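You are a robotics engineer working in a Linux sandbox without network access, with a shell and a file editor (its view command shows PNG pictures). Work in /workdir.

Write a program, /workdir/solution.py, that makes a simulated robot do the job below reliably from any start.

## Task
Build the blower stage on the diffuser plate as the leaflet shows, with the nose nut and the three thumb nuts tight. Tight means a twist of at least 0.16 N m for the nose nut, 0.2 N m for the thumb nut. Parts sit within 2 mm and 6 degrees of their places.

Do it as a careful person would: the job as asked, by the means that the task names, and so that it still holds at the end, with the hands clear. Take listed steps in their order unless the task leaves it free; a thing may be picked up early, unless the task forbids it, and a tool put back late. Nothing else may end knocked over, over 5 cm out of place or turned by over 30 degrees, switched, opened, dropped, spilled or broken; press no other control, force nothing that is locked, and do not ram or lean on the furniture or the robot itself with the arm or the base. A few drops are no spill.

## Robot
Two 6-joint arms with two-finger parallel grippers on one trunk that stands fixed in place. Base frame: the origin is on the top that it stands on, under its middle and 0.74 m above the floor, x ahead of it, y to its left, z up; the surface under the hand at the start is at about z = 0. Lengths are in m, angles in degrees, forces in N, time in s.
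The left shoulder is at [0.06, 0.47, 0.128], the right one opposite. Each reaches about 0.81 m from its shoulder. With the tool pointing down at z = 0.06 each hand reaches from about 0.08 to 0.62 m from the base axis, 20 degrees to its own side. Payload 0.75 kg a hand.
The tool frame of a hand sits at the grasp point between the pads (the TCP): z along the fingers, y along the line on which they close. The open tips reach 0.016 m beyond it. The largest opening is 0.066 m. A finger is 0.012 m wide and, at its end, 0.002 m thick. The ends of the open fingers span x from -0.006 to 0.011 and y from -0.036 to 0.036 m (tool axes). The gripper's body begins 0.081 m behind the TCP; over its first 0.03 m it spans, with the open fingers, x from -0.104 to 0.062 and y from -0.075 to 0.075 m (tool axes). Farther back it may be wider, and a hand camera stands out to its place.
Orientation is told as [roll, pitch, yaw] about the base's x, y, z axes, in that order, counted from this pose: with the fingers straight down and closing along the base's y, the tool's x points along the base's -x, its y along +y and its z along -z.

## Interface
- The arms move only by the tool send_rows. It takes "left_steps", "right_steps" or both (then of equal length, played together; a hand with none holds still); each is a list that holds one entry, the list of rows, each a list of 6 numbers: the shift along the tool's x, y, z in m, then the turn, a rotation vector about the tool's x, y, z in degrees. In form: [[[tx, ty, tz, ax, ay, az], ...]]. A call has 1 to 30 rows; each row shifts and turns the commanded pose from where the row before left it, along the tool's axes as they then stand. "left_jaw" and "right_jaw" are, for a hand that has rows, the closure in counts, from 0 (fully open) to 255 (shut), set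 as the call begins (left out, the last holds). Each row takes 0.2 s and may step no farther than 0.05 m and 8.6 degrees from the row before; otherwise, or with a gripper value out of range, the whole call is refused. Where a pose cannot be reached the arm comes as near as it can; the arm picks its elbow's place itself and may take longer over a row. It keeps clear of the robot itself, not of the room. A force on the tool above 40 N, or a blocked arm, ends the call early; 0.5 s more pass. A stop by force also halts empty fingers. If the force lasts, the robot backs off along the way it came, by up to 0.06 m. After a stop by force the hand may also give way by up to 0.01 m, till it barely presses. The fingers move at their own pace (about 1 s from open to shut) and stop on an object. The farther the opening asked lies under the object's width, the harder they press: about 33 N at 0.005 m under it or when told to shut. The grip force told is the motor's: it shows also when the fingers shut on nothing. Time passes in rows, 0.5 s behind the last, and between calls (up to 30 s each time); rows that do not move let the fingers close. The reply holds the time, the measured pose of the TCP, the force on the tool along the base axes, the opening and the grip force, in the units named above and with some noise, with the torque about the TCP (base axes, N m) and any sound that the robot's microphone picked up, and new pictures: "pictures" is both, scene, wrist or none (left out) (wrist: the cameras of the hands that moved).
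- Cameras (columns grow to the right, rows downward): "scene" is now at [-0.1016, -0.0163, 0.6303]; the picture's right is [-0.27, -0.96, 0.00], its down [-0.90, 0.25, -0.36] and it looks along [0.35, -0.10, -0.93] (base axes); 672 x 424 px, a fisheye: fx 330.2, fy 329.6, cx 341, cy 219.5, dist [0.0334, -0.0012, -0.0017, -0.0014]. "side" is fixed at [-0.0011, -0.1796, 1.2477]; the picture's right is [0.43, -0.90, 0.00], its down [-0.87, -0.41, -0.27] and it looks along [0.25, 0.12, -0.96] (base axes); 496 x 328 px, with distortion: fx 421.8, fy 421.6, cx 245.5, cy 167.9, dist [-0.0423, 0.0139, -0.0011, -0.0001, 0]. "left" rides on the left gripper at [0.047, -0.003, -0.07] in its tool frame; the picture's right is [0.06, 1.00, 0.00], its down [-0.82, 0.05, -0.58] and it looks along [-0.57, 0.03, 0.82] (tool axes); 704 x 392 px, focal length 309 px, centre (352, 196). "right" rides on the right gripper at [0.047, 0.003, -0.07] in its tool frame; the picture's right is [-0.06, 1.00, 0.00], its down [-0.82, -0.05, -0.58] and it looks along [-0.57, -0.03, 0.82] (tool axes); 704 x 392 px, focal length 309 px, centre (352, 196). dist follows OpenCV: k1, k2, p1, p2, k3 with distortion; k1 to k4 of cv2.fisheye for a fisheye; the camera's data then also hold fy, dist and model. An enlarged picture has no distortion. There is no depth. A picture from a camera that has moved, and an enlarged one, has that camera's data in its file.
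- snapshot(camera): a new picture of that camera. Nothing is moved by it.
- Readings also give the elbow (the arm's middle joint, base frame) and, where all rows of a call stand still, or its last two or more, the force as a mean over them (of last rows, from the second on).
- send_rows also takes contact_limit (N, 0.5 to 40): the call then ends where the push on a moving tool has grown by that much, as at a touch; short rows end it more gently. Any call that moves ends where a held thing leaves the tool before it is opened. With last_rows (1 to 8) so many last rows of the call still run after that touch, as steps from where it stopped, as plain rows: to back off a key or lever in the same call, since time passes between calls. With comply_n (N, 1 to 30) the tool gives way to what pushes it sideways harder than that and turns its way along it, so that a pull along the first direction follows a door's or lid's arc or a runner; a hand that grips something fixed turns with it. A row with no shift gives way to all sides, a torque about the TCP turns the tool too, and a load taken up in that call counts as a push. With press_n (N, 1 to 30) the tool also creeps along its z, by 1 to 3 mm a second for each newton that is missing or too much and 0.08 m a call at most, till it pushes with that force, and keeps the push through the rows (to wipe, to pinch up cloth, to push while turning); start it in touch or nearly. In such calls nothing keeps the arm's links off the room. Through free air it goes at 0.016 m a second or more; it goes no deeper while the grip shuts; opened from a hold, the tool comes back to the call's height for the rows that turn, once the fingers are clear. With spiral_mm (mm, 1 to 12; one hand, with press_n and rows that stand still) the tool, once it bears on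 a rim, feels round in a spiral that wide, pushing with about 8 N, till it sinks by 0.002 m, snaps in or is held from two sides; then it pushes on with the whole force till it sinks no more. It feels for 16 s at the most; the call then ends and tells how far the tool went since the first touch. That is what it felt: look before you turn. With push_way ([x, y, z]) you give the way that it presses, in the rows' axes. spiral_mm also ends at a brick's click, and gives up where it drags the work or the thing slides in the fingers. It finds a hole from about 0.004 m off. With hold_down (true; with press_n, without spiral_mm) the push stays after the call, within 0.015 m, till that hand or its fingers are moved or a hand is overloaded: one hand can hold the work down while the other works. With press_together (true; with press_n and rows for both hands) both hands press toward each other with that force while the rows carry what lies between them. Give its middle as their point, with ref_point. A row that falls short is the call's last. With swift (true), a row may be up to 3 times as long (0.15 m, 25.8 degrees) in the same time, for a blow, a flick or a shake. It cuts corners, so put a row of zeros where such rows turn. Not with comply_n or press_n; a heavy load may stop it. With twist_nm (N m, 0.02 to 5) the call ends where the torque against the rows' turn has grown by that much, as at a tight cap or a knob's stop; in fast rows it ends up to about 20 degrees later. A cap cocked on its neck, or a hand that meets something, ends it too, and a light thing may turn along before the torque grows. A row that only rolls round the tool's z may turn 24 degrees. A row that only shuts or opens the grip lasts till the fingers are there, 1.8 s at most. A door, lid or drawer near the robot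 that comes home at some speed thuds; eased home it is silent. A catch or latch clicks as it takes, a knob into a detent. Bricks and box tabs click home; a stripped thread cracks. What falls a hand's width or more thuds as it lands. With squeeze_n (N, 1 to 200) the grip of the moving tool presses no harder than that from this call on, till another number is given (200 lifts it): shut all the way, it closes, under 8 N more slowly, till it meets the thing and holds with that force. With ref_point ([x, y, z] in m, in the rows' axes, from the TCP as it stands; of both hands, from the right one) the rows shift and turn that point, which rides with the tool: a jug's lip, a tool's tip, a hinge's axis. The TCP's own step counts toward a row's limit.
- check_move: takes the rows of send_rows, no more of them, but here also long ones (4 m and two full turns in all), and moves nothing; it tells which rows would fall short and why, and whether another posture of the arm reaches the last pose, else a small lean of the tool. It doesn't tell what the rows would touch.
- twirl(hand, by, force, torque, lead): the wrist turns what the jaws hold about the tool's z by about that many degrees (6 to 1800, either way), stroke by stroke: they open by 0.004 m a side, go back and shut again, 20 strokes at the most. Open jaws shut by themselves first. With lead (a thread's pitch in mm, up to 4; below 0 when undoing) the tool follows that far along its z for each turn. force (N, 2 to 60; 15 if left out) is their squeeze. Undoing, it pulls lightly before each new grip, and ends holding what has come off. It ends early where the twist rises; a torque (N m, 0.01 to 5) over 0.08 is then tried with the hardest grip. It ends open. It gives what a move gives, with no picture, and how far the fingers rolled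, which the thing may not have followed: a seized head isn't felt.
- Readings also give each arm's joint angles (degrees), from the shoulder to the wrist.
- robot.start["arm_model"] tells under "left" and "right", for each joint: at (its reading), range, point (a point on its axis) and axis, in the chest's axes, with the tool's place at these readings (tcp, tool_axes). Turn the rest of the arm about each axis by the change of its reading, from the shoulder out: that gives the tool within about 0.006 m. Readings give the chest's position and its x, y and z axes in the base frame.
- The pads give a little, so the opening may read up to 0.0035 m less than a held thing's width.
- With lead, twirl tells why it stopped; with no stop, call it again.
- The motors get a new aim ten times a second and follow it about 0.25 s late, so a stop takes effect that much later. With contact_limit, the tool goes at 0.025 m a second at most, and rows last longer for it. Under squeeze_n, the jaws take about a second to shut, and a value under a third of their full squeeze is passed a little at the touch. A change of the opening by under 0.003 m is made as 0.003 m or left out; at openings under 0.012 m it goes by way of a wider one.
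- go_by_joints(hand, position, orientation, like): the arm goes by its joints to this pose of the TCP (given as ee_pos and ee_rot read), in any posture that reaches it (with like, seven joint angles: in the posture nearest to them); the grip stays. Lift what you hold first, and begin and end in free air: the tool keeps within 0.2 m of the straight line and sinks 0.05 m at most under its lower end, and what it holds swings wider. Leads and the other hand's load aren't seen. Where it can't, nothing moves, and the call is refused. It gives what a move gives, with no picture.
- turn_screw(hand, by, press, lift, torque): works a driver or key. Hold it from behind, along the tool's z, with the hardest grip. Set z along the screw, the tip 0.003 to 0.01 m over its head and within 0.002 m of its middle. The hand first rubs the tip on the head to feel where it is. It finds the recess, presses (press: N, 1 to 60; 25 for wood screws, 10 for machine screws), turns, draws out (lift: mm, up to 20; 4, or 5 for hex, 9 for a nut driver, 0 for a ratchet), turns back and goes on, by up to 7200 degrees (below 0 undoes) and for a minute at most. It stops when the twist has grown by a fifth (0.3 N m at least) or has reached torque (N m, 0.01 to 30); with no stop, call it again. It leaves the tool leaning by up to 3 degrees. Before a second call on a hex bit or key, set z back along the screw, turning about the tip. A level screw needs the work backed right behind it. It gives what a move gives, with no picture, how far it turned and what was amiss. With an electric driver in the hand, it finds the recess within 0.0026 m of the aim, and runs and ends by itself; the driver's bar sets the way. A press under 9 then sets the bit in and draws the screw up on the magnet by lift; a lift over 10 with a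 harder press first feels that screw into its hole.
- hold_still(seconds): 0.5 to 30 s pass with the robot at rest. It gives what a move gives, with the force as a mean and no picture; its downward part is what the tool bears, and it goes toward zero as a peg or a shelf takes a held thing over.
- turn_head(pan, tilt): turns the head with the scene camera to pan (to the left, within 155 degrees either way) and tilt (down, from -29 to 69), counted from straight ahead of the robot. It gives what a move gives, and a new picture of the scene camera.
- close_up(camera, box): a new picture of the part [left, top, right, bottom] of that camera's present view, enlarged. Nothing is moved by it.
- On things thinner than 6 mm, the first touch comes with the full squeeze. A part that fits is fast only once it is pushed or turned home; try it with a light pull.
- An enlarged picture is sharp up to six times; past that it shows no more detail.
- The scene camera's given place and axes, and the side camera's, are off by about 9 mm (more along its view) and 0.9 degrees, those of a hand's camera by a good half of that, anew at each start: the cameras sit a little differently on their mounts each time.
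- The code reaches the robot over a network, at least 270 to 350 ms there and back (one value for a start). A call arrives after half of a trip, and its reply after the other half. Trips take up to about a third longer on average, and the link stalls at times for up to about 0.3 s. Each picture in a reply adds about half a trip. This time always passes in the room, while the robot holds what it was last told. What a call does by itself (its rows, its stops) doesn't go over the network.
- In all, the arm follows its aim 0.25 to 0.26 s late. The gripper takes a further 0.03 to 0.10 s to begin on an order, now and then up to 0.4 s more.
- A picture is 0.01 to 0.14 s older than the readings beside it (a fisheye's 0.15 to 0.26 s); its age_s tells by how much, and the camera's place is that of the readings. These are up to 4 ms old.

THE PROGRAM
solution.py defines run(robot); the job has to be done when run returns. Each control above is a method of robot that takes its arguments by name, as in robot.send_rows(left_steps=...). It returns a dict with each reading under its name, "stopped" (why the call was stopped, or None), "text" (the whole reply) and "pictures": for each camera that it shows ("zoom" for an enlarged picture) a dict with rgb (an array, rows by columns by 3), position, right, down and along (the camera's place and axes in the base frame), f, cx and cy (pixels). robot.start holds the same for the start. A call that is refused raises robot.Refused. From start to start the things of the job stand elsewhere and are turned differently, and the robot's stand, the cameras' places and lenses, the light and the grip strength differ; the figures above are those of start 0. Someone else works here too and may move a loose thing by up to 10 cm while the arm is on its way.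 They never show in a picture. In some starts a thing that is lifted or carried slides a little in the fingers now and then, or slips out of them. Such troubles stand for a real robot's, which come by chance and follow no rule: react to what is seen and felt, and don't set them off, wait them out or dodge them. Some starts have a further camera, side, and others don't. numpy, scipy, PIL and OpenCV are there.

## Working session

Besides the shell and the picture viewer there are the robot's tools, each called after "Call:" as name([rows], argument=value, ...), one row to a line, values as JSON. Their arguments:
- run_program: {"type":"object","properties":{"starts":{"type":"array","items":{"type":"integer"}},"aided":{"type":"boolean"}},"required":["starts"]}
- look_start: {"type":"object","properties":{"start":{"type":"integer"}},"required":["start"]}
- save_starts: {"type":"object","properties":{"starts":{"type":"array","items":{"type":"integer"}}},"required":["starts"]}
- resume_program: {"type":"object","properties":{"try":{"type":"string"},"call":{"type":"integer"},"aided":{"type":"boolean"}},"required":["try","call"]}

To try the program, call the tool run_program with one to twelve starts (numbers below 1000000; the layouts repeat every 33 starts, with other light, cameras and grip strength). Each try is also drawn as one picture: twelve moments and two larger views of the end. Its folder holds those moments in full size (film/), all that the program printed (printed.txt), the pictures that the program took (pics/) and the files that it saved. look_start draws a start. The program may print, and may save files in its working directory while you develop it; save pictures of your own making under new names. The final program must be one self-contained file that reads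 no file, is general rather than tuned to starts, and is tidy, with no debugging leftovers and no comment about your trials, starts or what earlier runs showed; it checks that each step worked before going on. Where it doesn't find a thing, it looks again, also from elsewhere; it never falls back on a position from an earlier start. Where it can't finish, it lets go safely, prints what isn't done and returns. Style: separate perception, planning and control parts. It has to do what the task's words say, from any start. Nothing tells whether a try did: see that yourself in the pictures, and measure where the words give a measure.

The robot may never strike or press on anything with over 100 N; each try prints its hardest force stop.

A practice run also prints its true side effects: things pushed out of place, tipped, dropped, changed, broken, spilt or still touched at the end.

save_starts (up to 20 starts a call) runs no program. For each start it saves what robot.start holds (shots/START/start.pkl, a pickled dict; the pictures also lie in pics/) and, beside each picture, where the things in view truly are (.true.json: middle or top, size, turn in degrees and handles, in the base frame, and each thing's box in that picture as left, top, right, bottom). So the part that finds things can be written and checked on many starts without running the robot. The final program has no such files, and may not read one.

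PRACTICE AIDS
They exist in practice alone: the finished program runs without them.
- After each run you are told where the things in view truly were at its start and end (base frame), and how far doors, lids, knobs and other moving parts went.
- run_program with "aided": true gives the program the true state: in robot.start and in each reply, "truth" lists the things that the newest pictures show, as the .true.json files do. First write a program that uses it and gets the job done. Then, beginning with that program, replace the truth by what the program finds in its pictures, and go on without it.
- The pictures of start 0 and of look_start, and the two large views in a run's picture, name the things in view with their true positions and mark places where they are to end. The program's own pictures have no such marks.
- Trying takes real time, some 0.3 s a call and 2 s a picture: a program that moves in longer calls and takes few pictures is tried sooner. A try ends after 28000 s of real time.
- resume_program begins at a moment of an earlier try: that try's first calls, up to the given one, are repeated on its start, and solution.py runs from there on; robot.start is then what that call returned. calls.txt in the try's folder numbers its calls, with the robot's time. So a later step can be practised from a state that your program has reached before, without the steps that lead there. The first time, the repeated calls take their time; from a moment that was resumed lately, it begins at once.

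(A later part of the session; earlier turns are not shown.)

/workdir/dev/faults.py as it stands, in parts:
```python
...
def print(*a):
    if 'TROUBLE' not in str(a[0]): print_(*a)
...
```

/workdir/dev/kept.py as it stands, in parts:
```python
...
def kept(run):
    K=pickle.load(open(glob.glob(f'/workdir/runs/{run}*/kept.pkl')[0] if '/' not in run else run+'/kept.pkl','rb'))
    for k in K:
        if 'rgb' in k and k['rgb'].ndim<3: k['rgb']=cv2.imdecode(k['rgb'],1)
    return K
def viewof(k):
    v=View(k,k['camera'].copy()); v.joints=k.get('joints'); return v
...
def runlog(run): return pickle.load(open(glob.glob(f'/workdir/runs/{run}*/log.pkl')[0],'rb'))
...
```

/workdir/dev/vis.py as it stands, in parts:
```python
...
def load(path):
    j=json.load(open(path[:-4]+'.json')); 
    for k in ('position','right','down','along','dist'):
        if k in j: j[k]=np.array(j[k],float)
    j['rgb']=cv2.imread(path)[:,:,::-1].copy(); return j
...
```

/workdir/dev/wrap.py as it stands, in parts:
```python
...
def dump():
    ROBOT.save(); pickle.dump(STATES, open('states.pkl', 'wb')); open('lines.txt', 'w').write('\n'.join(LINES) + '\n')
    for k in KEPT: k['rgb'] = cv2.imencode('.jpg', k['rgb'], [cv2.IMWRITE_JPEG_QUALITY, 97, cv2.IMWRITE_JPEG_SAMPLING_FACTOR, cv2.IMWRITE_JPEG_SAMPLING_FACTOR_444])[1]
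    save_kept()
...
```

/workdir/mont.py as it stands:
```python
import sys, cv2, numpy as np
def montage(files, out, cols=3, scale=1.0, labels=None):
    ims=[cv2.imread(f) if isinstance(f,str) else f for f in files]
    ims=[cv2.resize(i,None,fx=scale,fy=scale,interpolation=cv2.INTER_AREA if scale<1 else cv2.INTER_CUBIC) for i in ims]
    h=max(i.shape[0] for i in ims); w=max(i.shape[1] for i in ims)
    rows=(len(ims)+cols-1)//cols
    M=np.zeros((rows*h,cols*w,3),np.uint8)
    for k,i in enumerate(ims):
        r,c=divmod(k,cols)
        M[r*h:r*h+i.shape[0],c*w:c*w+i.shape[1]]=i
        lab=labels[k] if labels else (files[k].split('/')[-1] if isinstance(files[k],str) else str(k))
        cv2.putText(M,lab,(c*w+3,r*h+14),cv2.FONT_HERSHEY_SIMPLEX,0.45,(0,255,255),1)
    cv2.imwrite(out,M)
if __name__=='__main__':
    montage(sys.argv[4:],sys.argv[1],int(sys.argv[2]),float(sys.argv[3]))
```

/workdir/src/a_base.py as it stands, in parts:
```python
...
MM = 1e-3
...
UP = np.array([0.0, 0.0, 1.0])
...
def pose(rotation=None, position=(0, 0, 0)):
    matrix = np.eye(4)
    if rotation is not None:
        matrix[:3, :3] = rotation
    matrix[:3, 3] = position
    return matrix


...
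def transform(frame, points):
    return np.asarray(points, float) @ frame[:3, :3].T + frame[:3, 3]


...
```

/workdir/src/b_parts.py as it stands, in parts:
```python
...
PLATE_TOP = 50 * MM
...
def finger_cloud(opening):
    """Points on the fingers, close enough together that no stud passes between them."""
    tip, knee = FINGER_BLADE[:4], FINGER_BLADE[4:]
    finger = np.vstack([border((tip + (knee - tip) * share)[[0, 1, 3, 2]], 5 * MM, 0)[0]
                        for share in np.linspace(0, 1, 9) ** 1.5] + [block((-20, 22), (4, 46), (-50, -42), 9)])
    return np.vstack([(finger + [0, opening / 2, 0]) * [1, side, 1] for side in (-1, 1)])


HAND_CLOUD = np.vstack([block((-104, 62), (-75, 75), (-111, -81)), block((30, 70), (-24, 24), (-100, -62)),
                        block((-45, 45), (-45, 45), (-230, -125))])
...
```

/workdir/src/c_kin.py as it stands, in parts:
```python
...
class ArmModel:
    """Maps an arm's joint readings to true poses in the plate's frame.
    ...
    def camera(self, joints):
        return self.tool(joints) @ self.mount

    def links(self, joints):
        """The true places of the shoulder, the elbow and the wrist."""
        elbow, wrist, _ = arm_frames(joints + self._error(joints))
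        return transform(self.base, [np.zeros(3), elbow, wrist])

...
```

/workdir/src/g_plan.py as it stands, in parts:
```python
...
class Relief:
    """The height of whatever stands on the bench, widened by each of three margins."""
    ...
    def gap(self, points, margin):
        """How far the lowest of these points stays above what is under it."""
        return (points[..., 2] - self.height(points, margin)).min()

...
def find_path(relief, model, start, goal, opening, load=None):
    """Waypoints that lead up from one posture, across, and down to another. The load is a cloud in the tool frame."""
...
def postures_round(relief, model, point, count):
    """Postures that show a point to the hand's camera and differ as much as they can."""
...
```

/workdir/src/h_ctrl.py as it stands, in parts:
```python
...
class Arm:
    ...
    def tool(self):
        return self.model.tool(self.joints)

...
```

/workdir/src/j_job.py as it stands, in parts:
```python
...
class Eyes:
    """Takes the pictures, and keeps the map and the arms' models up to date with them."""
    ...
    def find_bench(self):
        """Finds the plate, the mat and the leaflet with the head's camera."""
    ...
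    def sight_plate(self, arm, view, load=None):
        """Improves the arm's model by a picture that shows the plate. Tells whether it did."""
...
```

```bash
cd /workdir && cat dev/wrap.py dev/faults.py dev/m_f.py dev/m_w.py; cat dev/kept.py; cat dev/devlib.py | head -80
```

```text
# ---- dev logging wrappers
import time as _time
LINES = []
def say(*a):
    LINES.append(f"{ROBOT.clock():6.0f} #{len(ROBOT.log) - 1} " + ' '.join(str(x) for x in a))
def rel(A, B): return (step_between(A, B) / ([MM] * 3 + [DEG] * 3)).round(1)
def _clock(s):
    for n, k, r in reversed(s.log):
        if isinstance(r, dict) and 'clock' in r: return r['clock']
Log.clock = _clock
def hook(cls, name, after=None, before=None):
    f = getattr(cls, name)
    def g(*a, **k):
        if before: before(*a, **k)
        r = f(*a, **k)
        if after: after(r, *a, **k)
        return r
    setattr(cls, name, g)
def ghook(name, after):
    f = globals()[name]
    def g(*a, **k):
        r = f(*a, **k); after(r, *a, **k); return r
    globals()[name] = g
def pstate(parts): return [(KINDS.index(p.kind), p.frame.copy(), 0) for p in parts if p.kind in KINDS]
def kidx(k): return [x.name for x in KINDS].index(k.name)
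def state(j):
    return dict(base=j.bench.base, mat=j.bench.mat, leaflet=j.bench.leaflet, loose=pstate(j.bench.loose), seated=pstate(j.bench.seated), busy=j.busy,
                load=j.load and (kidx(j.load[0]), j.load[1]), call=len(ROBOT.log) - 1,
                arms={s: dict(rough=a.model.rough_base, unknowns=a.model.unknowns, sightings=list(a.model.sightings), mounts=list(a.mounts), aim=a.aim, shoulder=a.shoulder) for s, a in j.arms.items()})
STATES = []
def checkpoint(j, tag): STATES.append((tag, state(j)))
def _kv(v, arm, picture):
    keep('view', v, side=arm.side, opening=arm.opening, call=len(ROBOT.log) - 1, tool=arm.model.tool(v.joints), state=len(STATES), loose=pstate(JOB.bench.loose), load=JOB.load and (kidx(JOB.load[0]), JOB.load[1])); v.k = KEPT[-1]
hook(Arm, '_view', _kv)
def _fit(tag):
    def f(r, view, kind, *a, **k):
        if hasattr(view, 'k'): view.k.setdefault('fits', []).append((tag, [i for i, x in enumerate(KINDS) if kind in (x, x.shape, x.showing)][0], r.frame, r.share))
        LAST[tag] = r
    return f
LAST = {}
ghook('refit_resting', _fit('rest')); ghook('fit_held', _fit('held'))
ghook('identify', lambda r, view, patch, hidden, t: say('  id', patch.colour, f'{patch.detail:.1f}', (patch.spot[:2] / MM).round(), r and (r.kind.name, round(tilt_of(r.frame) / DEG)), 'v', len(KEPT) - 1))
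hook(Eyes, 'sight_plate', lambda r, e, arm, view, load=None: load and say('  sight', r, r and rel(arm.model.sightings[-1][1], LAST['c0'])[:3], r and rel(arm.model.sightings[-1][1], view.camera)[:3]), lambda e, arm, view, load=None: LAST.update(c0=view.camera))
hook(Eyes, 'confirm', lambda r, e, arm, view, part: say('  confirm', [round(float(f[3]), 2) for f in view.k['fits'][-3:]], rel(LAST['p0'], part.frame), 'v', len(KEPT) - 1), lambda e, arm, view, part: LAST.update(p0=part.frame))
hook(Eyes, 'measure_held', lambda r, e, arm, kind, held: say('  held', round(LAST['held'].share, 2), rel(held, r), 'v', len(KEPT) - 1))
hook(Eyes, 'look_at_seat', lambda r, e, arm, view, part: say('  seated', round(r, 2), rel(part.frame, LAST['rest'].frame), 'v', len(KEPT) - 1))
hook(Job, 'regrip', None, lambda j, arm, kind, place: LAST.update(goal=pose(None, place)))
def _co(j, m):
    checkpoint(j, m.part.kind.name); say('MOVE', len(STATES) - 1, m.part.kind.name, m.side, 'lean', round(m.lean / DEG), 'spin', round(m.spin / DEG), 'w', round(m.width / MM), 'from', (m.part.frame[:2, 3] / MM).round(), 'to', (m.goal[:3, 3] / MM).round(), 'cost', round(m.cost, 1))
hook(Job, 'carry_out', None, _co)
hook(Arm, 'spiral', lambda r, arm, held, goal: say('  spiral', rel(LAST['goal'], arm.tool @ held)))
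hook(Job, 'pass_rim', lambda r, j, arm, *a: r or say('  NOT IN', rel(LAST['goal'], arm.tool @ j.load[1])), lambda j, arm, seat, top, offset: LAST.update(goal=raised(seat, top - seat[2, 3])))
def _sink(r, arm, held, height, slack, force):
    if height < LAST.get('goal', np.eye(4))[2, 3] and JOB.load: say('  sink', LAST['s0'][:3], '->', rel(LAST['goal'], arm.tool @ held), 'aim', round((height - LAST['goal'][2, 3]) / MM, 1))
hook(Arm, 'sink', _sink, lambda arm, held, *a: LAST.update(s0=rel(LAST.get('goal', np.eye(4)), arm.tool @ held)))
hook(Job, 'pick', lambda r, j, arm, m: say('  picked', j.load and round(arm.opening / MM, 1), j.load and round(j.load[1][2, 3] / MM - 15.5, 1), 'elbow', round(arm.joints[2] / DEG)))
hook(Job, 'search', lambda r, j, kinds, n: n and say('searched', n, [len(j.bench.loose_ones(k)) for k in KINDS]), lambda j, kinds, n: n and checkpoint(j, 'search'))
def _tr(j, t):
    if 'work is over' in str(t): return
    say('TROUBLE', t); print(LINES[-1][:130]); LAST['n'] = LAST.get('n', 0) + 1
    if LAST['n'] > globals().get('MAXTR', 99): raise SystemError('dev abort')
hook(Job, 'recover', None, _tr)
def dump():
    ROBOT.save(); pickle.dump(STATES, open('states.pkl', 'wb')); open('lines.txt', 'w').write('\n'.join(LINES) + '\n')
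    for k in KEPT: k['rgb'] = cv2.imencode('.jpg', k['rgb'], [cv2.IMWRITE_JPEG_QUALITY, 97, cv2.IMWRITE_JPEG_SAMPLING_FACTOR, cv2.IMWRITE_JPEG_SAMPLING_FACTOR_444])[1]
    save_kept()
def restore(robot, S):
    r = robot.hold_still(seconds=0.5); robot.start = dict(r, pictures={}, arm_model={s: dict(point=[0, a['shoulder'][:3, 3] - r['chest position']]) for s, a in S['arms'].items()})
    j = Job(robot); j.bench = j.eyes.bench = Bench(S['base'], S['mat'], S['leaflet']); j.busy = S['busy']; j.load = S['load'] and (KINDS[S['load'][0]], S['load'][1])
    j.bench.loose, j.bench.seated = ([Part(KINDS[k], f) for k, f, d in S[n]] for n in ('loose', 'seated'))
    for s, a in j.arms.items():
        A = S['arms'][s]; a.model = ArmModel(s, A['rough']); a.model._adopt(A['unknowns']); a.model.sightings = A['sightings']; a.mounts = A['mounts']; a.aim = A['aim']
    return j
final_run = run
def run(robot):
    global ROBOT, JOB
    ROBOT = Log(robot); t0 = _time.time()
    try:
        JOB = restore(ROBOT, RESUME) if 'RESUME' in globals() else Job(ROBOT)
        main(JOB)
    except Exception:
        import traceback; say(traceback.format_exc()); print(traceback.format_exc()[-600:])
    finally:
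        print('clock', ROBOT.clock(), 'calls', len(ROBOT.log), 'pics', len(KEPT), 'real', round(_time.time() - t0), 'cpu', round(_time.process_time()), 'seated', JOB.bench and len(JOB.bench.seated)); dump()
def _roll(r, arm, opening, angle, *a, **k):
    rp = arm.reply; s = arm.side; p = transform(inverse(arm.tool), [*LAST['goal'][:2, 3], arm.tool[2, 3] - .015]) / MM
    snd = [l for l in rp['text'].split('\n') if not l.startswith(('left', 'right', 'chest', 'head', 'clock'))]
    t = f"{arm.joints[5] / DEG:.0f}:{arm.twist:.2f}:{p[0]:.1f}" + (str(snd) if snd else '')
    if opening == 0 and LINES[-1].startswith('r') : LINES[-1] += ' ' + t
    elif opening == 0: LINES.append(f"r {rp['clock']:.0f} #{len(ROBOT.log) - 1} z{arm.tool[2, 3] / MM - 15.5:.1f} y{p[1]:.1f} tilt{180 - tilt_of(arm.tool) / DEG:.1f} el{arm.joints[2] / DEG:.0f} op{arm.opening / MM:.1f} {rp[s + '_grasp_force']}N " + t)
    else: LINES[-1] = ' ' + LINES[-1]
hook(Arm, 'roll', _roll)
hook(Arm, 'holds_fast', lambda r, a: say('  fast', r, [round(x[2][a.side + '_ee_pos'][2] / MM, 1) for x in ROBOT.log[-4:]]))
def _lump(r, j, kind):
    say('LUMP', kind.name, 'hint', (j.hint / MM).round(), r and ((r.frame[:3, 3] / MM).round(), 'yaw', round(yaw_of(r.frame) / DEG), 'size', (np.ptp(r.kind.shape.hull, axis=0) / MM).round(), 'tips', round(r.kind.tips / MM, 1)), 'v', LAST['v0'], len(KEPT), 'state', LAST['st'])
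def _lump0(j, kind): checkpoint(j, 'stray'); STATES[-1][1].update(hint=j.hint, kind=KINDS.index(kind), v0=len(KEPT)); LAST.update(v0=len(KEPT), st=len(STATES) - 1)
hook(Job, 'find_stray', _lump, _lump0)
hook(Planner, 'retrieval', lambda m, p, part: say('RETRIEVAL', m and (m.side, 'lean', round(m.lean / DEG), 'spin', round(m.spin / DEG), 'w', round(m.width / MM), 'cost', round(m.cost, 1))))

# ---- dev fault injection
COUNT = {}
RNG = np.random.default_rng(int(_time.time() * 1e3) % 2**31)
_insert0 = Job.insert
def _insert(j, arm, seat):
    kind = j.load[0]; n = COUNT[kind] = COUNT.get(kind, 0) + 1
    if n not in PLATE_DROPS.get(kind, ()): return _insert0(j, arm, seat)
    path = j.path(arm, j.hover(arm, seat)); k = len(path) - 2
    a = path[k - 1] if k > 0 else arm.joints
    ways = [q for q in between(a, path[k], .005) if np.linalg.norm(arm.model.tool(q)[:2, 3]) < .09] or [path[k]]
    arm.follow(path[:k] + [ways[RNG.integers(len(ways))]], .03, rest=0)
    say('DROP', kind.name, ((arm.tool @ j.load[1])[:3, 3] / MM).round()); arm.jaws(arm.opening + 8 * MM)
    if kind in ONLY_DROP: LAST['stop'] = kind
    raise Trouble('dev drop on plate')
Job.insert = _insert
PICKS = {}
_pick0 = Job.pick
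def _pick(j, arm, move):
    _pick0(j, arm, move)
    if not j.load or j.load[0].rough: return
    kind = j.load[0]; n = PICKS[kind] = PICKS.get(kind, 0) + 1
    if n not in MAT_DROPS.get(kind, ()): return
    arm.follow([above(arm.model, arm.joints, RNG.uniform(.02, .075))], rest=0)
    say('DROP', kind.name, ((arm.tool @ j.load[1])[:3, 3] / MM).round()); arm.jaws(min(arm.opening + 8 * MM, FULL_OPENING))
    raise Trouble('dev drop on mat')
Job.pick = _pick
def _tr2(j, t):
    if 'work is over' not in str(t): say('TROUBLE', t)
_carry0 = Job.carry_out
class Enough(BaseException): pass
def _carry(j, m):
    if LAST.get('stop') is m.part.kind and not j.bench.lacks(m.part.kind): LAST['stop'] = None; raise Enough()
    if len(j.bench.free_seats(m.part.kind)) <= len(m.part.kind.seats) - LIMIT.get(m.part.kind, 99) and not j.bench.lacks(m.part.kind): raise Enough()
    _carry0(j, m)
Job.carry_out = _carry
_search0 = Job.search
def _search(j, kinds, looks):
    if looks == 40 and len(kinds) == 1 and j.bench.lacks(kinds[0]): raise Enough()
    _search0(j, kinds, looks)
Job.search = _search
print_ = print
def print(*a):
    if 'TROUBLE' not in str(a[0]): print_(*a)
def main(j):
    j.get_bearings(); j.search(KINDS, 40)
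    for kind in DO:
        try: j.fit_all(kind); r = 'done'
        except Enough: r = 'enough'
        except Trouble as t: r = 'GIVEN UP ' + str(t); j.recover(t)
        j.hint = None; say('KIND', kind.name, r, 'lacks', j.bench.lacks(kind)); print(LINES[-1][:110])
    j.clear_away()
PLATE_DROPS = {VANE: (5, 8, 10, 12)}
MAT_DROPS = {}
ONLY_DROP = ()
LIMIT = {}
DO = [VANE]
MAXTR = 12
def main(j):
    try: j.build()
    except Trouble as t: say('GIVEN UP', t); print(LINES[-1][:150])
    j.clear_away(); print(j.left_to_do())
import sys,glob,pickle
for f in sorted(glob.glob('/workdir/src/*.py')): exec(compile(open(f).read(),f,'exec'))
sys.path.insert(0,'/workdir'); from mont import montage
np.set_printoptions(precision=3, suppress=True, linewidth=200)
def kept(run):
    K=pickle.load(open(glob.glob(f'/workdir/runs/{run}*/kept.pkl')[0] if '/' not in run else run+'/kept.pkl','rb'))
    for k in K:
        if 'rgb' in k and k['rgb'].ndim<3: k['rgb']=cv2.imdecode(k['rgb'],1)
    return K
def viewof(k):
    v=View(k,k['camera'].copy()); v.joints=k.get('joints'); return v
def bgr(k): return np.ascontiguousarray((k['rgb'] if isinstance(k,dict) else k.rgb.astype(np.uint8))[:,:,::-1])
def dots(im,uv,col=(0,0,255),r=1.0):
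    for u in np.asarray(uv).reshape(-1,2):
        if abs(u).max()<5000: cv2.circle(im,(int(u[0]*16),int(u[1]*16)),int(16*r),col,-1,cv2.LINE_AA,4)
    return im
def sheet(ims,cols,scale=1.0,out='/workdir/v/a.png'):
    h=max(i.shape[0] for i in ims); w=max(i.shape[1] for i in ims); rows=-(-len(ims)//cols)
    S=np.zeros((rows*h,cols*w,3),np.uint8)
    for n,i in enumerate(ims): S[n//cols*h:n//cols*h+i.shape[0],n%cols*w:n%cols*w+i.shape[1]]=i
    cv2.imwrite(out,cv2.resize(S,None,fx=scale,fy=scale,interpolation=cv2.INTER_AREA if scale<1 else cv2.INTER_CUBIC))
def tagim(im,t): cv2.putText(im,str(t),(3,14),0,.5,(0,255,255),1,cv2.LINE_AA); return im
def overlay(v,kind,T,im=None,hidden=None,col=(0,0,255)):
    im=bgr(v) if im is None else im
    P,W=free_edges(v,kind.shape,T,hidden); return dots(im,v.project(transform(T,P)),col,.8)
KN={k.name:k for k in KINDS}
def runlog(run): return pickle.load(open(glob.glob(f'/workdir/runs/{run}*/log.pkl')[0],'rb'))
def told(r,h): return pose(Rotation.from_euler('xyz',r[h+'_ee_rot'],degrees=True).as_matrix()@FINGERS_DOWN,np.array(r[h+'_ee_pos'])-[0.06,.47 if h=='left' else -.47,.128])
def replay(run,h):
    aim=None; out=[]
    for i,(n,k,r) in enumerate(runlog(run)):
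        if n=='go_by_joints' and k['hand']==h: aim=told({h+'_ee_pos':k['position'],h+'_ee_rot':k['orientation']},h)
        if n=='send_rows' and h+'_steps' in k:
            for row in k[h+'_steps'][0]: aim=nudged(aim,np.r_[row[:3],np.radians(row[3:])])
            out.append((i,r['clock'],len(k[h+'_steps'][0]),backward(aim),backward(told(r,h)),r))
    return out
def survey(run):
    """views with final calibration"""
    K=kept(run); M={}
    for k in K:
        if k['tag']=='model':
            m=ArmModel(k['side'],k['rough']); m._adopt(k['unknowns']); M[k['side']]=m; B=Bench(k['base'],find_mat(viewof(K[0])),k['leaflet'])
    B.base=pose(rot_z(math.atan2(*(M['left'].base-M['right'].base)[:2,3]*[-1,1])),(M['left'].base+M['right'].base)[:3,3]*[.5,.5,0])@pose(None,[-.06,0,0])
    V=[]
    for k in K:
        if k['tag'] in('plate','survey'):
            v=viewof(k); v.camera=M[k['side']].camera(k['joints']); v.tool=M[k['side']].tool(k['joints']); v.k=k; v.model=M[k['side']]; V.append(v)
    return B,M,V
def states(run): return pickle.load(open(glob.glob(f'/workdir/runs/{run}*/states.pkl')[0],'rb'))
def benchof(S):
    B=Bench(S['base'],S['mat'],S['leaflet']); B.loose,B.seated=([Part(KINDS[k],f) for k,f,d in S[n]] for n in('loose','seated')); M={}
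    for s,A in S['arms'].items(): M[s]=ArmModel(s,A['rough']); M[s]._adopt(A['unknowns']); M[s].sightings=A['sightings']
    return B,M
def show(K,idx,cols=3,scale=.75):
    ims=[]
    for i in idx:
        v=viewof(K[i]); im=bgr(v)
        for tag,k,f,sh in K[i].get('fits',[])[-1:]: overlay(v,KINDS[k],f,im)
        ims.append(tagim(im,f"{i} {[(t,KINDS[k].name[-6:],round(sh,2)) for t,k,f,sh in K[i].get('fits',[])]}"))
    sheet(ims,cols,scale)

import pickle
np.set_printoptions(precision=3, suppress=True, linewidth=200)
class Log:
    def __init__(s, robot):
        s.r = robot; s.start = robot.start; s.Refused = robot.Refused; s.log = [('start', {}, s.strip(robot.start))]
    def strip(s, r):
        d = dict(r); d['pictures'] = {c: {k: v for k, v in p.items() if k != 'rgb'} for c, p in r.get('pictures', {}).items()}
        return d
    def __getattr__(s, name):
        def f(**k):
            r = getattr(s.r, name)(**k)
            s.log.append((name, k, s.strip(r)))
            return r
        return f
    def save(s): pickle.dump(s.log, open('log.pkl', 'wb'))
KEPT = []
def keep(tag, view, **more):
    KEPT.append(dict(tag=tag, rgb=view.rgb.astype(np.uint8), camera=view.camera, f=view.focal[0], fy=view.focal[1], cx=view.centre[0] + .5, cy=view.centre[1] + .5,
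                     dist=view.fisheye, model=None if view.fisheye is None else 'fisheye', joints=getattr(view, 'joints', None), **more))
def save_kept(): pickle.dump(KEPT, open('kept.pkl', 'wb'))
```

```bash
cd /workdir && ls runs | tail -30; head -40 runs/040_start2/lines.txt; tail -25 runs/040_start2/calls.txt | cut -c1-220
```

```text
037_start23
037_start9
038_start57
038_start58
038_start59
038_start60
038_start61
038_start62
038_start63
038_start64
038_start65
038_start75
038_start79
038_start87
039_start13
039_start25
039_start28
039_start3
040_start1
040_start11
040_start14
040_start18
040_start2
040_start21
040_start22
040_start26
040_start4
040_start6
040_start8
040_start9
    74 #19 Traceback (most recent call last):
  File "solution.py", line 2492, in run
    main(JOB)
    ~~~~^^^^^
  File "solution.py", line 2556, in main
    j.get_bearings(); j.search(KINDS, 40)
    ~~~~~~~~~~~~~~^^
  File "solution.py", line 1979, in get_bearings
    self.eyes.sight_plate(arm, self.look_from(arm, joints))
                               ~~~~~~~~~~~~~~^^^^^^^^^^^^^
  File "solution.py", line 1957, in look_from
    self.travel(arm, goal, pictures="wrist")
    ~~~~~~~~~~~^^^^^^^^^^^^^^^^^^^^^^^^^^^^^
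  File "solution.py", line 1954, in travel
    arm.follow(self.path(arm, goal), 0.03 if self.load else 0.04, **options)
               ~~~~~~~~~^^^^^^^^^^^
  File "solution.py", line 1950, in path
    raise Trouble(f"no free way was found for the {arm.side} arm")
<run_path>.Trouble: no free way was found for the right arm

1 1.9 s go_by_joints
2 4.2 s go_by_joints
3 5.7 s turn_head
4 6.5 s close_up
5 11.9 s send_rows
6 17.3 s send_rows
7 22.1 s send_rows
8 26.1 s send_rows
9 28.9 s send_rows
10 33.2 s send_rows
11 38.0 s send_rows
12 45.2 s send_rows
13 46.9 s send_rows
14 51.4 s send_rows
15 56.8 s send_rows
16 61.2 s send_rows
17 65.2 s send_rows
18 69.7 s send_rows
19 74.1 s send_rows
```

```bash
cd /workdir && ls runs/040_start2 runs/040_start2/pics | head -50; cat dev/plancheck.py | head -40; cat runs/040_start11/lines.txt | cut -c1-200 | tail -50
```

```text
runs/040_start2:
calls.txt
film
film.png
kept.pkl
lines.txt
log.pkl
pics
printed.txt
solution.py
states.pkl

runs/040_start2/pics:
000_left.json
000_left.png
000_right.json
000_right.png
000_scene.json
000_scene.png
000_side.json
000_side.png
003_scene.json
003_scene.png
004_zoom.json
004_zoom.png
005_left.json
005_left.png
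007_left.json
007_left.png
009_left.json
009_left.png
010_left.json
010_left.png
012_left.json
012_left.png
013_left.json
013_left.png
015_left.json
015_left.png
019_right.json
019_right.png
021_right.json
021_right.png
023_right.json
023_right.png
024_right.json
024_right.png
026_right.json
026_right.png
027_right.json
exec(open('/workdir/dev/kept.py').read())
import json,time
PL=pickle.load(open('/workdir/dev/plates.pkl','rb'))
def layout(s):
    P=np.r_[np.round(np.array(PL[s][0])[:2],2),0]; base=pose(None,-P); T={}
    for f in glob.glob(f'/workdir/shots/{s}/pics/*.true.json'):
        d=json.load(open(f)); d=d['things'] if isinstance(d,dict) else d
        for t in d: T[tuple(t['centre'])]=t
    B=Bench(base,box((-388,460),(-650,650),(0,))[[0,1,3,2]],pickle.load(open('/workdir/dev/leaflets.pkl','rb'))[s])
    for t in T.values():
        k=[k for k in KINDS if t['name'].endswith(k.name)]
        if not k: continue
        k=k[0]; c=(np.array(t['centre'])-P)*[1,1,0]; yaw=t.get('yaw',0)*DEG+(90*DEG if k is SHROUD else 0)
        B.loose.append(Part(k,pose(rot_z(yaw),c)@k.attitudes[k is NOSE_NUT]))
    M={h:ArmModel(h,base@pose(None,[.06,.47 if h=='left' else -.47,.128])) for h in('left','right')}
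    return B,M,P
if __name__=='__main__':
  for s in map(int,sys.argv[1:]):
    B,M,P=layout(s); out=[]; t0=time.time(); rng=np.random.default_rng(s)
    for k,n,y in((NOSE_NUT,1,1),(THUMB_NUT,3,-1)):
        while len(B.loose_ones(k))<n:
            c=np.array([rng.uniform(.05,.5),y*rng.uniform(0,.55),0])-P
            if Relief(B).height(c+circle(.025,0,8),2).max()==0: B.loose.append(Part(k,pose(rot_z(rng.uniform(0,6.3)),c)@k.attitudes[k is NOSE_NUT]))
    for k in KINDS:
        o=[]
        for n in range(30):
            if not B.free_seats(k) or not B.loose_ones(k): break
            m=Planner(B,M,[]).plan(k)
            if m is None: o.append('NONE'); break
            o.append(f"{m.side[0]}{m.lean/DEG:.0f}{'w' if m.width!=k.width else ''}{'' if m.seats else '>'}:{m.cost:.0f}")
            B.loose.remove(m.part); (B.seated if m.seats else B.loose).append(Part(k,m.goal))
        out.append(k.name.split()[-1][:4]+' '+' '.join(o))
    print(s,P[:2],round(time.time()-t0),' | '.join(out),flush=True)
  2993 #1003   id grey 4.5 [-87. 121.] None v 595
  2993 #1004   id grey 4.1 [-343.   89.] None v 596
  2993 #1005   id grey 3.8 [-235.  233.] None v 597
  2993 #1005   id grey 3.9 [-249.  216.] None v 597
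  2993 #1005   id grey 3.9 [-262.  193.] None v 597
  2993 #1006   id grey 2.6 [-264.  315.] None v 598
  2993 #1006   id grey 2.7 [-268.  280.] None v 598
  2993 #1006   id grey 2.8 [-302.  239.] None v 598
  2993 #1006   id grey 2.8 [-239.  233.] None v 598
  2993 #1006   id grey 2.9 [-271.  189.] None v 598
  3032 #1014   id grey 4.1 [ 114. -470.] None v 604
  3041 #1018   id grey 5.5 [-138. -619.] None v 608
  3041 #1019   id grey 2.1 [-210. -309.] None v 609
  3041 #1019   id grey 2.1 [-176. -325.] None v 609
  3041 #1020   id grey 3.7 [-165. -211.] None v 610
  3041 #1020   id grey 3.7 [-128. -212.] None v 610
  3041 #1020   id grey 4.0 [-208. -309.] None v 610
  3047 #1022   id grey 4.5 [-168.  -14.] None v 612
  3047 #1022 searched 8 [0, 1, 1, 1, 1, 3, 1, 3]
  3066 #1026 TROUBLE no free way was found for the right arm
  3071 #1028   id grey 4.7 [-187.  -12.] None v 618
  3071 #1030   id grey 4.0 [-319.  197.] None v 620
  3071 #1030   id grey 4.0 [-282.  189.] None v 620
  3104 #1039   id grey 3.7 [-18. 594.] None v 627
  3129 #1045   id grey 4.3 [-180.  -12.] None v 631
  3129 #1046   id grey 3.8 [-161.  139.] None v 632
  3129 #1046   id grey 3.9 [-118.  145.] None v 632
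  3129 #1046   id grey 4.0 [-90. 126.] None v 632
  3129 #1047   id grey 3.8 [-107.  199.] None v 633
  3129 #1047   id grey 3.8 [-89. 204.] None v 633
  3129 #1047   id grey 3.8 [-153.  163.] None v 633
  3129 #1047   id grey 3.9 [-117.  145.] None v 633
  3129 #1047   id grey 4.0 [-90. 126.] None v 633
  3129 #1047 searched 8 [0, 1, 1, 1, 1, 3, 1, 3]
  3150 #1051 TROUBLE no free way was found for the right arm
  3156 #1053   id grey 4.7 [-188.  -11.] None v 639
  3156 #1054   id grey 4.1 [-277.  187.] None v 640
  3163 #1056   id grey 4.1 [-171.  -12.] None v 642
  3163 #1057   id grey 4.0 [-178.  -14.] None v 643
  3163 #1058   id grey 4.1 [-178.  -14.] None v 644
  3202 #1069   id grey 4.3 [ 116. -471.] None v 651
  3202 #1071   id grey 3.6 [ 346. -589.] None v 653
  3211 #1073   id grey 5.7 [-138. -618.] None v 655
  3211 #1074   id grey 2.6 [-153. -179.] None v 656
  3211 #1074   id grey 2.7 [-165. -209.] None v 656
  3211 #1074   id grey 2.7 [-107. -190.] None v 656
  3211 #1075   id grey 3.6 [-270. -205.] None v 657
  3220 #1076 searched 8 [0, 1, 1, 1, 1, 3, 1, 3]
  3238 #1080 TROUBLE no free way was found for the right arm
  3238 #1080 KIND diffuser vane GIVEN UP no free way was found for the right arm lacks True
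```

```bash
cd /workdir && cat src/a_base.py src/c_kin.py
```

```text
"""Builds the blower stage on the diffuser plate."""
import functools
import math

import cv2
import numpy as np
from scipy.ndimage import gaussian_filter1d, label
from scipy.optimize import least_squares
from scipy.spatial import ConvexHull
from scipy.spatial.transform import Rotation

MM = 1e-3
DEG = math.pi / 180
UP = np.array([0.0, 0.0, 1.0])


class Trouble(Exception):
    """A step did not work. The place, if there is one, is where a part was lost sight of."""

    def __init__(self, message, place=None):
        super().__init__(message)
        self.place = place


# ======================================================================================
# Geometry. Poses are 4 x 4 matrices; lengths are in m and angles in radians.
# ======================================================================================

def rot(vector):
    return cv2.Rodrigues(np.asarray(vector, float))[0]


def rotvec(matrix):
    return Rotation.from_matrix(matrix).as_rotvec()


def rot_x(angle):
    c, s = math.cos(angle), math.sin(angle)
    return np.array([[1, 0, 0], [0, c, -s], [0, s, c]])


def rot_y(angle):
    c, s = math.cos(angle), math.sin(angle)
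    return np.array([[c, 0, s], [0, 1, 0], [-s, 0, c]])


def rot_z(angle):
    c, s = math.cos(angle), math.sin(angle)
    return np.array([[c, -s, 0], [s, c, 0], [0, 0, 1]])


def pose(rotation=None, position=(0, 0, 0)):
    matrix = np.eye(4)
    if rotation is not None:
        matrix[:3, :3] = rotation
    matrix[:3, 3] = position
    return matrix


def inverse(frame):
    return pose(frame[:3, :3].T, -frame[:3, :3].T @ frame[:3, 3])


def transform(frame, points):
    return np.asarray(points, float) @ frame[:3, :3].T + frame[:3, 3]


def nudged(frame, step):
    """The frame after a shift step[:3] and a turn step[3:], both in its own axes."""
    return frame @ pose(rot(step[3:]), step[:3])


def step_between(first, second):
    """The step that nudges the first frame into the second."""
    change = inverse(first) @ second
    return np.r_[change[:3, 3], rotvec(change[:3, :3])]


def shifted(frame, shift):
    return pose(frame[:3, :3], frame[:3, 3] + shift)


def raised(frame, height):
    return shifted(frame, UP * height)


def heading(angle):
    return np.array([math.cos(angle), math.sin(angle), 0.0])


def yaw_of(frame):
    return math.atan2(frame[1, 0], frame[0, 0])


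def tilt_of(frame):
    return math.acos(np.clip(frame[2, 2], -1, 1))


def is_upright(frame):
    return tilt_of(frame) < 45 * DEG


def is_lying(frame):
    return 45 * DEG <= tilt_of(frame) < 135 * DEG


def wrap(angle, period=2 * math.pi):
    return (angle + period / 2) % period - period / 2


def unit(vectors):
    return vectors / np.maximum(np.linalg.norm(vectors, axis=-1, keepdims=True), 1e-12)


def circle(radius, height, count):
    angles = np.arange(count) * 2 * math.pi / count
    return np.c_[radius * np.cos(angles), radius * np.sin(angles), np.full(count, height)]


def drum(radius, height):
    """The corners of an upright cylinder."""
    return np.vstack([circle(radius, 0, 24), circle(radius, height, 24)])


def box(xs, ys, zs):
    """The corners of a box, which is given in mm."""
    return np.array([[x, y, z] for x in xs for y in ys for z in zs]) * MM


FINGERS_DOWN = np.diag([-1.0, 1.0, -1.0])


def tool_down(position, yaw, lean=0.0):
    """A tool pose with the fingers down, leant about their closing line."""
    return pose(rot_z(yaw) @ FINGERS_DOWN @ rot_y(lean), position)


# ======================================================================================
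# Kinematics: the arms as they are read, and as the hand cameras show them to be.
# ======================================================================================

UPPER_ARM = np.array([0.05955, 0.0, 0.3])
FOREARM = 0.3
HAND = 0.1998
ELBOW_CRANK = math.atan2(UPPER_ARM[0], UPPER_ARM[2])
JOINT_LOW = np.radians([-175, -100, 14, -170, -100, -172])
JOINT_HIGH = np.radians([175, 68, 170, 170, 122, 172])


def arm_frames(joints):
    """The elbow, the wrist and the tool pose, seen from the shoulder."""
    axes = rot_z(joints[0]) @ rot_y(joints[1])
    elbow = axes @ UPPER_ARM
    axes = axes @ rot_y(joints[2])
    wrist = elbow + axes[:, 2] * FOREARM
    axes = axes @ rot_z(joints[3]) @ rot_y(joints[4]) @ rot_z(joints[5])
    return elbow, wrist, pose(axes, wrist + axes[:, 2] * HAND)


def forward(joints):
    return arm_frames(joints)[2]


def shoulder_and_elbow(reach, height):
    """The two joint angles that bring the wrist to this reach and height, or None."""
    upper = np.linalg.norm(UPPER_ARM)
    cosine = (reach ** 2 + height ** 2 - upper ** 2 - FOREARM ** 2) / (2 * upper * FOREARM)
    if abs(cosine) > 1:
        return None
    bend = math.acos(cosine)
    inner = math.atan2(FOREARM * math.sin(bend), upper + FOREARM * math.cos(bend))
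    return math.atan2(reach, height) - inner - ELBOW_CRANK, bend + ELBOW_CRANK


def backward(tool):
    """The joints for a tool pose seen from the shoulder, or None."""
    wrist = tool[:3, 3] - tool[:3, 2] * HAND
    pair = shoulder_and_elbow(math.hypot(wrist[0], wrist[1]), wrist[2])
    if pair is None:
        return None
    waist = math.atan2(wrist[1], wrist[0])
    rest = (rot_z(waist) @ rot_y(sum(pair))).T @ tool[:3, :3]
    return np.array([waist, *pair, math.atan2(rest[1, 2], rest[0, 2]),
                     math.acos(np.clip(rest[2, 2], -1, 1)), math.atan2(rest[2, 1], -rest[2, 0])])


def blend(first, second, share):
    """Joints between two postures, such that the wrist keeps its level and the tool its lean."""
    joints = first + (second - first) * share
    wrist_a, wrist_b = arm_frames(first)[1], arm_frames(second)[1]
    ends = np.array([[math.hypot(w[0], w[1]), w[2]] for w in (wrist_a, wrist_b)])
    pair = shoulder_and_elbow(*(ends[0] + (ends[1] - ends[0]) * share))
    if pair is not None:
        joints[4] += joints[1] + joints[2] - sum(pair)
        joints[1:3] = pair
    return joints


def camera_mount(side):
    """Where a hand's camera is meant to sit in the tool frame."""
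    sign = 1 if side == "right" else -1
    along = unit(np.array([-0.574, -0.035 * sign, 0.818]))
    right = unit(np.array([-0.060 * sign, 0.998, 0.001 * sign]))
    down = unit(np.cross(along, right))
    return pose(np.c_[np.cross(down, along), down, along], [0.0473, 0.0028 * sign, -0.0702])


class ArmModel:
    """Maps an arm's joint readings to true poses in the plate's frame.

    The unknowns are the joints' offsets, their sag, the shoulder's pose and the camera's seat.
    They are fitted to the camera poses that pictures of the plate give.
    """

    SPREAD = np.r_[np.radians([1.5, 1.5, 1.5, 4, 4, 4]), np.radians([0.3, 0.3, 0.3]),
                   [0.015] * 3, np.radians([0.7, 0.7, 1.5]), [0.004] * 3, np.radians([0.5] * 3)]
    FLOOR = np.r_[[0.15 * MM] * 3, [0.04 * DEG] * 3]

    def __init__(self, side, shoulder):
        self.rough_base, self.rough_mount = shoulder, camera_mount(side)
        self.sightings = []
        self._adopt(np.zeros(len(self.SPREAD)))

    def _adopt(self, unknowns):
        self.unknowns = unknowns
        values = unknowns * self.SPREAD
        self.offsets, self.sag = values[:6], values[6:9]
        self.base = nudged(self.rough_base, values[9:15])
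        self.mount = nudged(self.rough_mount, values[15:21])

    def _error(self, joints):
        upper, fore = math.sin(joints[1] + ELBOW_CRANK), math.sin(joints[1] + joints[2])
        hand = math.sin(joints[1] + joints[2] + joints[4])
        return self.offsets + np.array([0, self.sag[0] * (upper + 0.6 * fore), self.sag[1] * fore,
                                        0, self.sag[2] * hand, 0])

    def tool(self, joints):
        return self.base @ forward(joints + self._error(joints))

    def camera(self, joints):
        return self.tool(joints) @ self.mount

    def links(self, joints):
        """The true places of the shoulder, the elbow and the wrist."""
        elbow, wrist, _ = arm_frames(joints + self._error(joints))
        return transform(self.base, [np.zeros(3), elbow, wrist])

    def joints(self, tool):
        """The readings at which the tool truly has this pose, or None if it is out of reach."""
        true = backward(inverse(self.base) @ tool)
        if true is None:
            return None
        joints = true - self._error(true - self._error(true))
        return joints if np.all((joints > JOINT_LOW) & (joints < JOINT_HIGH)) else None

    def learn(self, joints, camera, covariance):
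        """Takes in one camera pose, seen at these joint readings, and fits the unknowns anew."""
        weight = np.linalg.cholesky(np.linalg.inv(covariance + np.diag(self.FLOOR ** 2))).T
        self.sightings.append((joints, camera, weight))

        def misfit(unknowns):
            self._adopt(unknowns)
            return np.concatenate([unknowns] + [w @ step_between(seen, self.camera(q))
                                                for q, seen, w in self.sightings])

        self._adopt(least_squares(misfit, self.unknowns, loss="soft_l1", f_scale=3, max_nfev=8).x)
```

```bash
cd /workdir && cat > dev/d1.py <<'EOF'
exec(open('/workdir/dev/kept.py').read())
import json
from PIL import Image
def pic(run,name):
    d=json.load(open(f'/workdir/runs/{run}/pics/{name}.json')); d['rgb']=np.array(Image.open(f'/workdir/runs/{run}/pics/{name}.png').convert('RGB')); return d
run='040_start2'
L=runlog(run)
class R:
    def turn_head(s,**k): return {'pictures':{'scene':dict(L[3][2]['pictures']['scene'],rgb=pic(run,'003_scene')['rgb'])}}
    def close_up(s,**k): return {'pictures':{'zoom':dict(L[4][2]['pictures']['zoom'],rgb=pic(run,'004_zoom')['rgb'])}}
B=Eyes(R(),{}).find_bench()
print(B.base,B.leaflet)
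st=L[0][2]
sh=pose(None,np.add(st['chest position'],st['arm_model']['right']['point'][1]))
M=ArmModel('right',B.base@sh)
rel=Relief(B)
P=postures_round(rel,M,UP*PLATE_TOP,12)
order=sorted(P[:7],key=lambda q:(q is not P[0],q[5]))+P[7:]
for q in order: print(np.degrees(q).round(), (M.tool(q)[:3,3]/MM).round())
K=kept(run)
print([ (k['side'],np.degrees(k['joints']).round()) for k in K])
pickle.dump((B,M,order,K[-1]['joints']),open('/tmp/d1.pkl','wb')) if 0 else None
here=K[-1]['joints']
for q in order: print(find_path(rel,M,here,q,0.066) is not None, end=' ')
# learn as in the run
for k in K:
    if k['side']=='right':
        v=viewof(k); v.camera=M.camera(k['joints'])
        class A: model=M; opening=.066
        E=Eyes(None,{}); E.bench=B
        print('sight',E.sight_plate(A,v))
print([find_path(rel,M,here,q,0.066) is not None for q in order])
cloud=np.vstack([HAND_CLOUD, finger_cloud(.066)[::3]])
for q in [here]+order:
    _,e,w=M.links(q)
    print(np.degrees(q).round(), round(rel.gap(transform(M.tool(q),cloud),2)/MM), round(rel.gap(np.linspace(e,w,12)[4:],2)/MM))
EOF
python3 dev/d1.py
```

```text
Traceback (most recent call last):
  File "/workdir/dev/d1.py", line 11, in <module>
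    B=Eyes(R(),{}).find_bench()
  File "/workdir/src/j_job.py", line 37, in find_bench
    raise Trouble("the plate, the mat or the leaflet was not found")
Trouble: the plate, the mat or the leaflet was not found
```

```bash
cd /workdir && cat runs/040_start2/pics/003_scene.json | head -c 700; python3 - <<'EOF'
import pickle
L=pickle.load(open('/workdir/runs/040_start2/log.pkl','rb'))
for i in (3,4): print(L[i][0],L[i][1],L[i][2]['pictures'])
EOF
sed -n 1,60p src/d_see.py; file runs/040_start2/pics/00[34]*png
```

```text
{"position": [-0.0898, 0.0, 0.6378], "right": [-0.0003, -1.0, 0.0], "down": [-0.8837, 0.0002, -0.4681], "along": [0.4681, -0.0001, -0.8837], "f": 330.2, "cx": 341.0, "cy": 219.5, "fy": 329.6, "dist": [0.0334, -0.0012, -0.0017, -0.0014], "model": "fisheye", "age_s": 0.213}turn_head {'pan': 0, 'tilt': 62} {'scene': {'position': array([-0.0898,  0.    ,  0.6378]), 'right': array([-3.e-04, -1.e+00,  0.e+00]), 'down': array([-8.837e-01,  2.000e-04, -4.681e-01]), 'along': array([ 4.681e-01, -1.000e-04, -8.837e-01]), 'f': 330.2, 'cx': 341.0, 'cy': 219.5, 'fy': 329.6, 'dist': array([ 0.0334, -0.0012, -0.0017, -0.0014]), 'model': 'fisheye', 'age_s': 0.213}}
close_up {'camera': 'scene', 'box': [277, 111, 437, 271]} {'zoom': {'position': array([-0.0898,  0.    ,  0.6378]), 'right': array([-2.e-04, -1.e+00,  0.e+00]), 'down': array([-8.837e-01,  2.000e-04, -4.681e-01]), 'along': array([ 4.681e-01, -1.000e-04, -8.837e-01]), 'f': 1313.6, 'cx': 266.3, 'cy': 459.1, 'age_s': 0.231}}

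# ======================================================================================
# Perception: pictures, and models laid over their edges.
# ======================================================================================

class View:
    """A picture together with the pose of its camera."""

    def __init__(self, picture, camera):
        self.rgb = np.ascontiguousarray(picture["rgb"], np.float32)
        self.camera = camera
        self.focal = np.array([picture["f"], picture.get("fy", picture["f"])])
        self.centre = np.array([picture["cx"], picture["cy"]]) - 0.5
        self.fisheye = picture["dist"] if picture.get("model") == "fisheye" else None
        self.size = np.array(self.rgb.shape[1::-1])
        self._tensors = {}

    def tones(self):
        return 16 * np.sqrt(self.rgb)

    @property
    def eye(self):
        return self.camera[:3, 3]

    def project(self, points):
        local = (np.asarray(points, float) - self.eye) @ self.camera[:3, :3]
        if self.fisheye is None:
            flat = local[..., :2] / np.maximum(local[..., 2:], 1e-3)
        else:
            angle = np.arctan2(np.linalg.norm(local[..., :2], axis=-1), local[..., 2])
            bent = angle * (1 + sum(k * angle ** (2 * i + 2) for i, k in enumerate(self.fisheye)))
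            flat = unit(local[..., :2]) * bent[..., None]
        return flat * self.focal + self.centre

    def ground(self, pixels, height):
        """Where the rays of these pixels meet a level plane. Not for a fisheye."""
        flat = (np.asarray(pixels, float) - self.centre) / self.focal
        rays = np.concatenate([flat, np.ones_like(flat[..., :1])], -1) @ self.camera[:3, :3].T
        return self.eye + rays * (height - self.eye[2]) / np.minimum(rays[..., 2:], -1e-3)

    def shows(self, pixels, margin=2):
        return np.all((pixels >= margin) & (pixels <= self.size - 1 - margin), axis=-1)

    def sample(self, image, pixels):
        pixels = pixels.astype(np.float32)
        return cv2.remap(image, pixels[..., 0], pixels[..., 1], cv2.INTER_LINEAR)

    def falls_in(self, mask, points):
        """Which of these points show within a mask."""
        pixels = np.clip(np.round(self.project(points)) + 1, 0, self.size + 1).astype(int)
        return np.pad(mask, 1)[pixels[..., 1], pixels[..., 0]] > 0

    def pixels_per_mm(self, point):
        local = (point - self.eye) @ self.camera[:3, :3]
        return self.focal[0] * MM / max(local[2], 0.02)

    def contrast(self, blur):
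        """The products xx, xy and yy of the picture's slopes, summed over its colours."""
        blur = round(blur * 2) / 2bash: file: command not found
```

```bash
cd /workdir && python3 - <<'EOF'
from PIL import Image
import json
for n in ('003_scene','004_zoom'):
    im=Image.open(f'runs/040_start2/pics/{n}.png'); print(im.mode,im.size, open(f'runs/040_start2/pics/{n}.json').read()[-200:])
EOF
python3 mont.py v/a.png 2 1 runs/040_start2/pics/003_scene.png runs/040_start2/pics/004_zoom.png
```

```text
RGB (672, 424) n": [-0.8837, 0.0002, -0.4681], "along": [0.4681, -0.0001, -0.8837], "f": 330.2, "cx": 341.0, "cy": 219.5, "fy": 329.6, "dist": [0.0334, -0.0012, -0.0017, -0.0014], "model": "fisheye", "age_s": 0.213}
RGB (672, 672) {"position": [-0.0898, 0.0, 0.6378], "right": [-0.0002, -1.0, 0.0], "down": [-0.8837, 0.0002, -0.4681], "along": [0.4681, -0.0001, -0.8837], "f": 1313.6, "cx": 266.3, "cy": 459.1, "age_s": 0.231}
```

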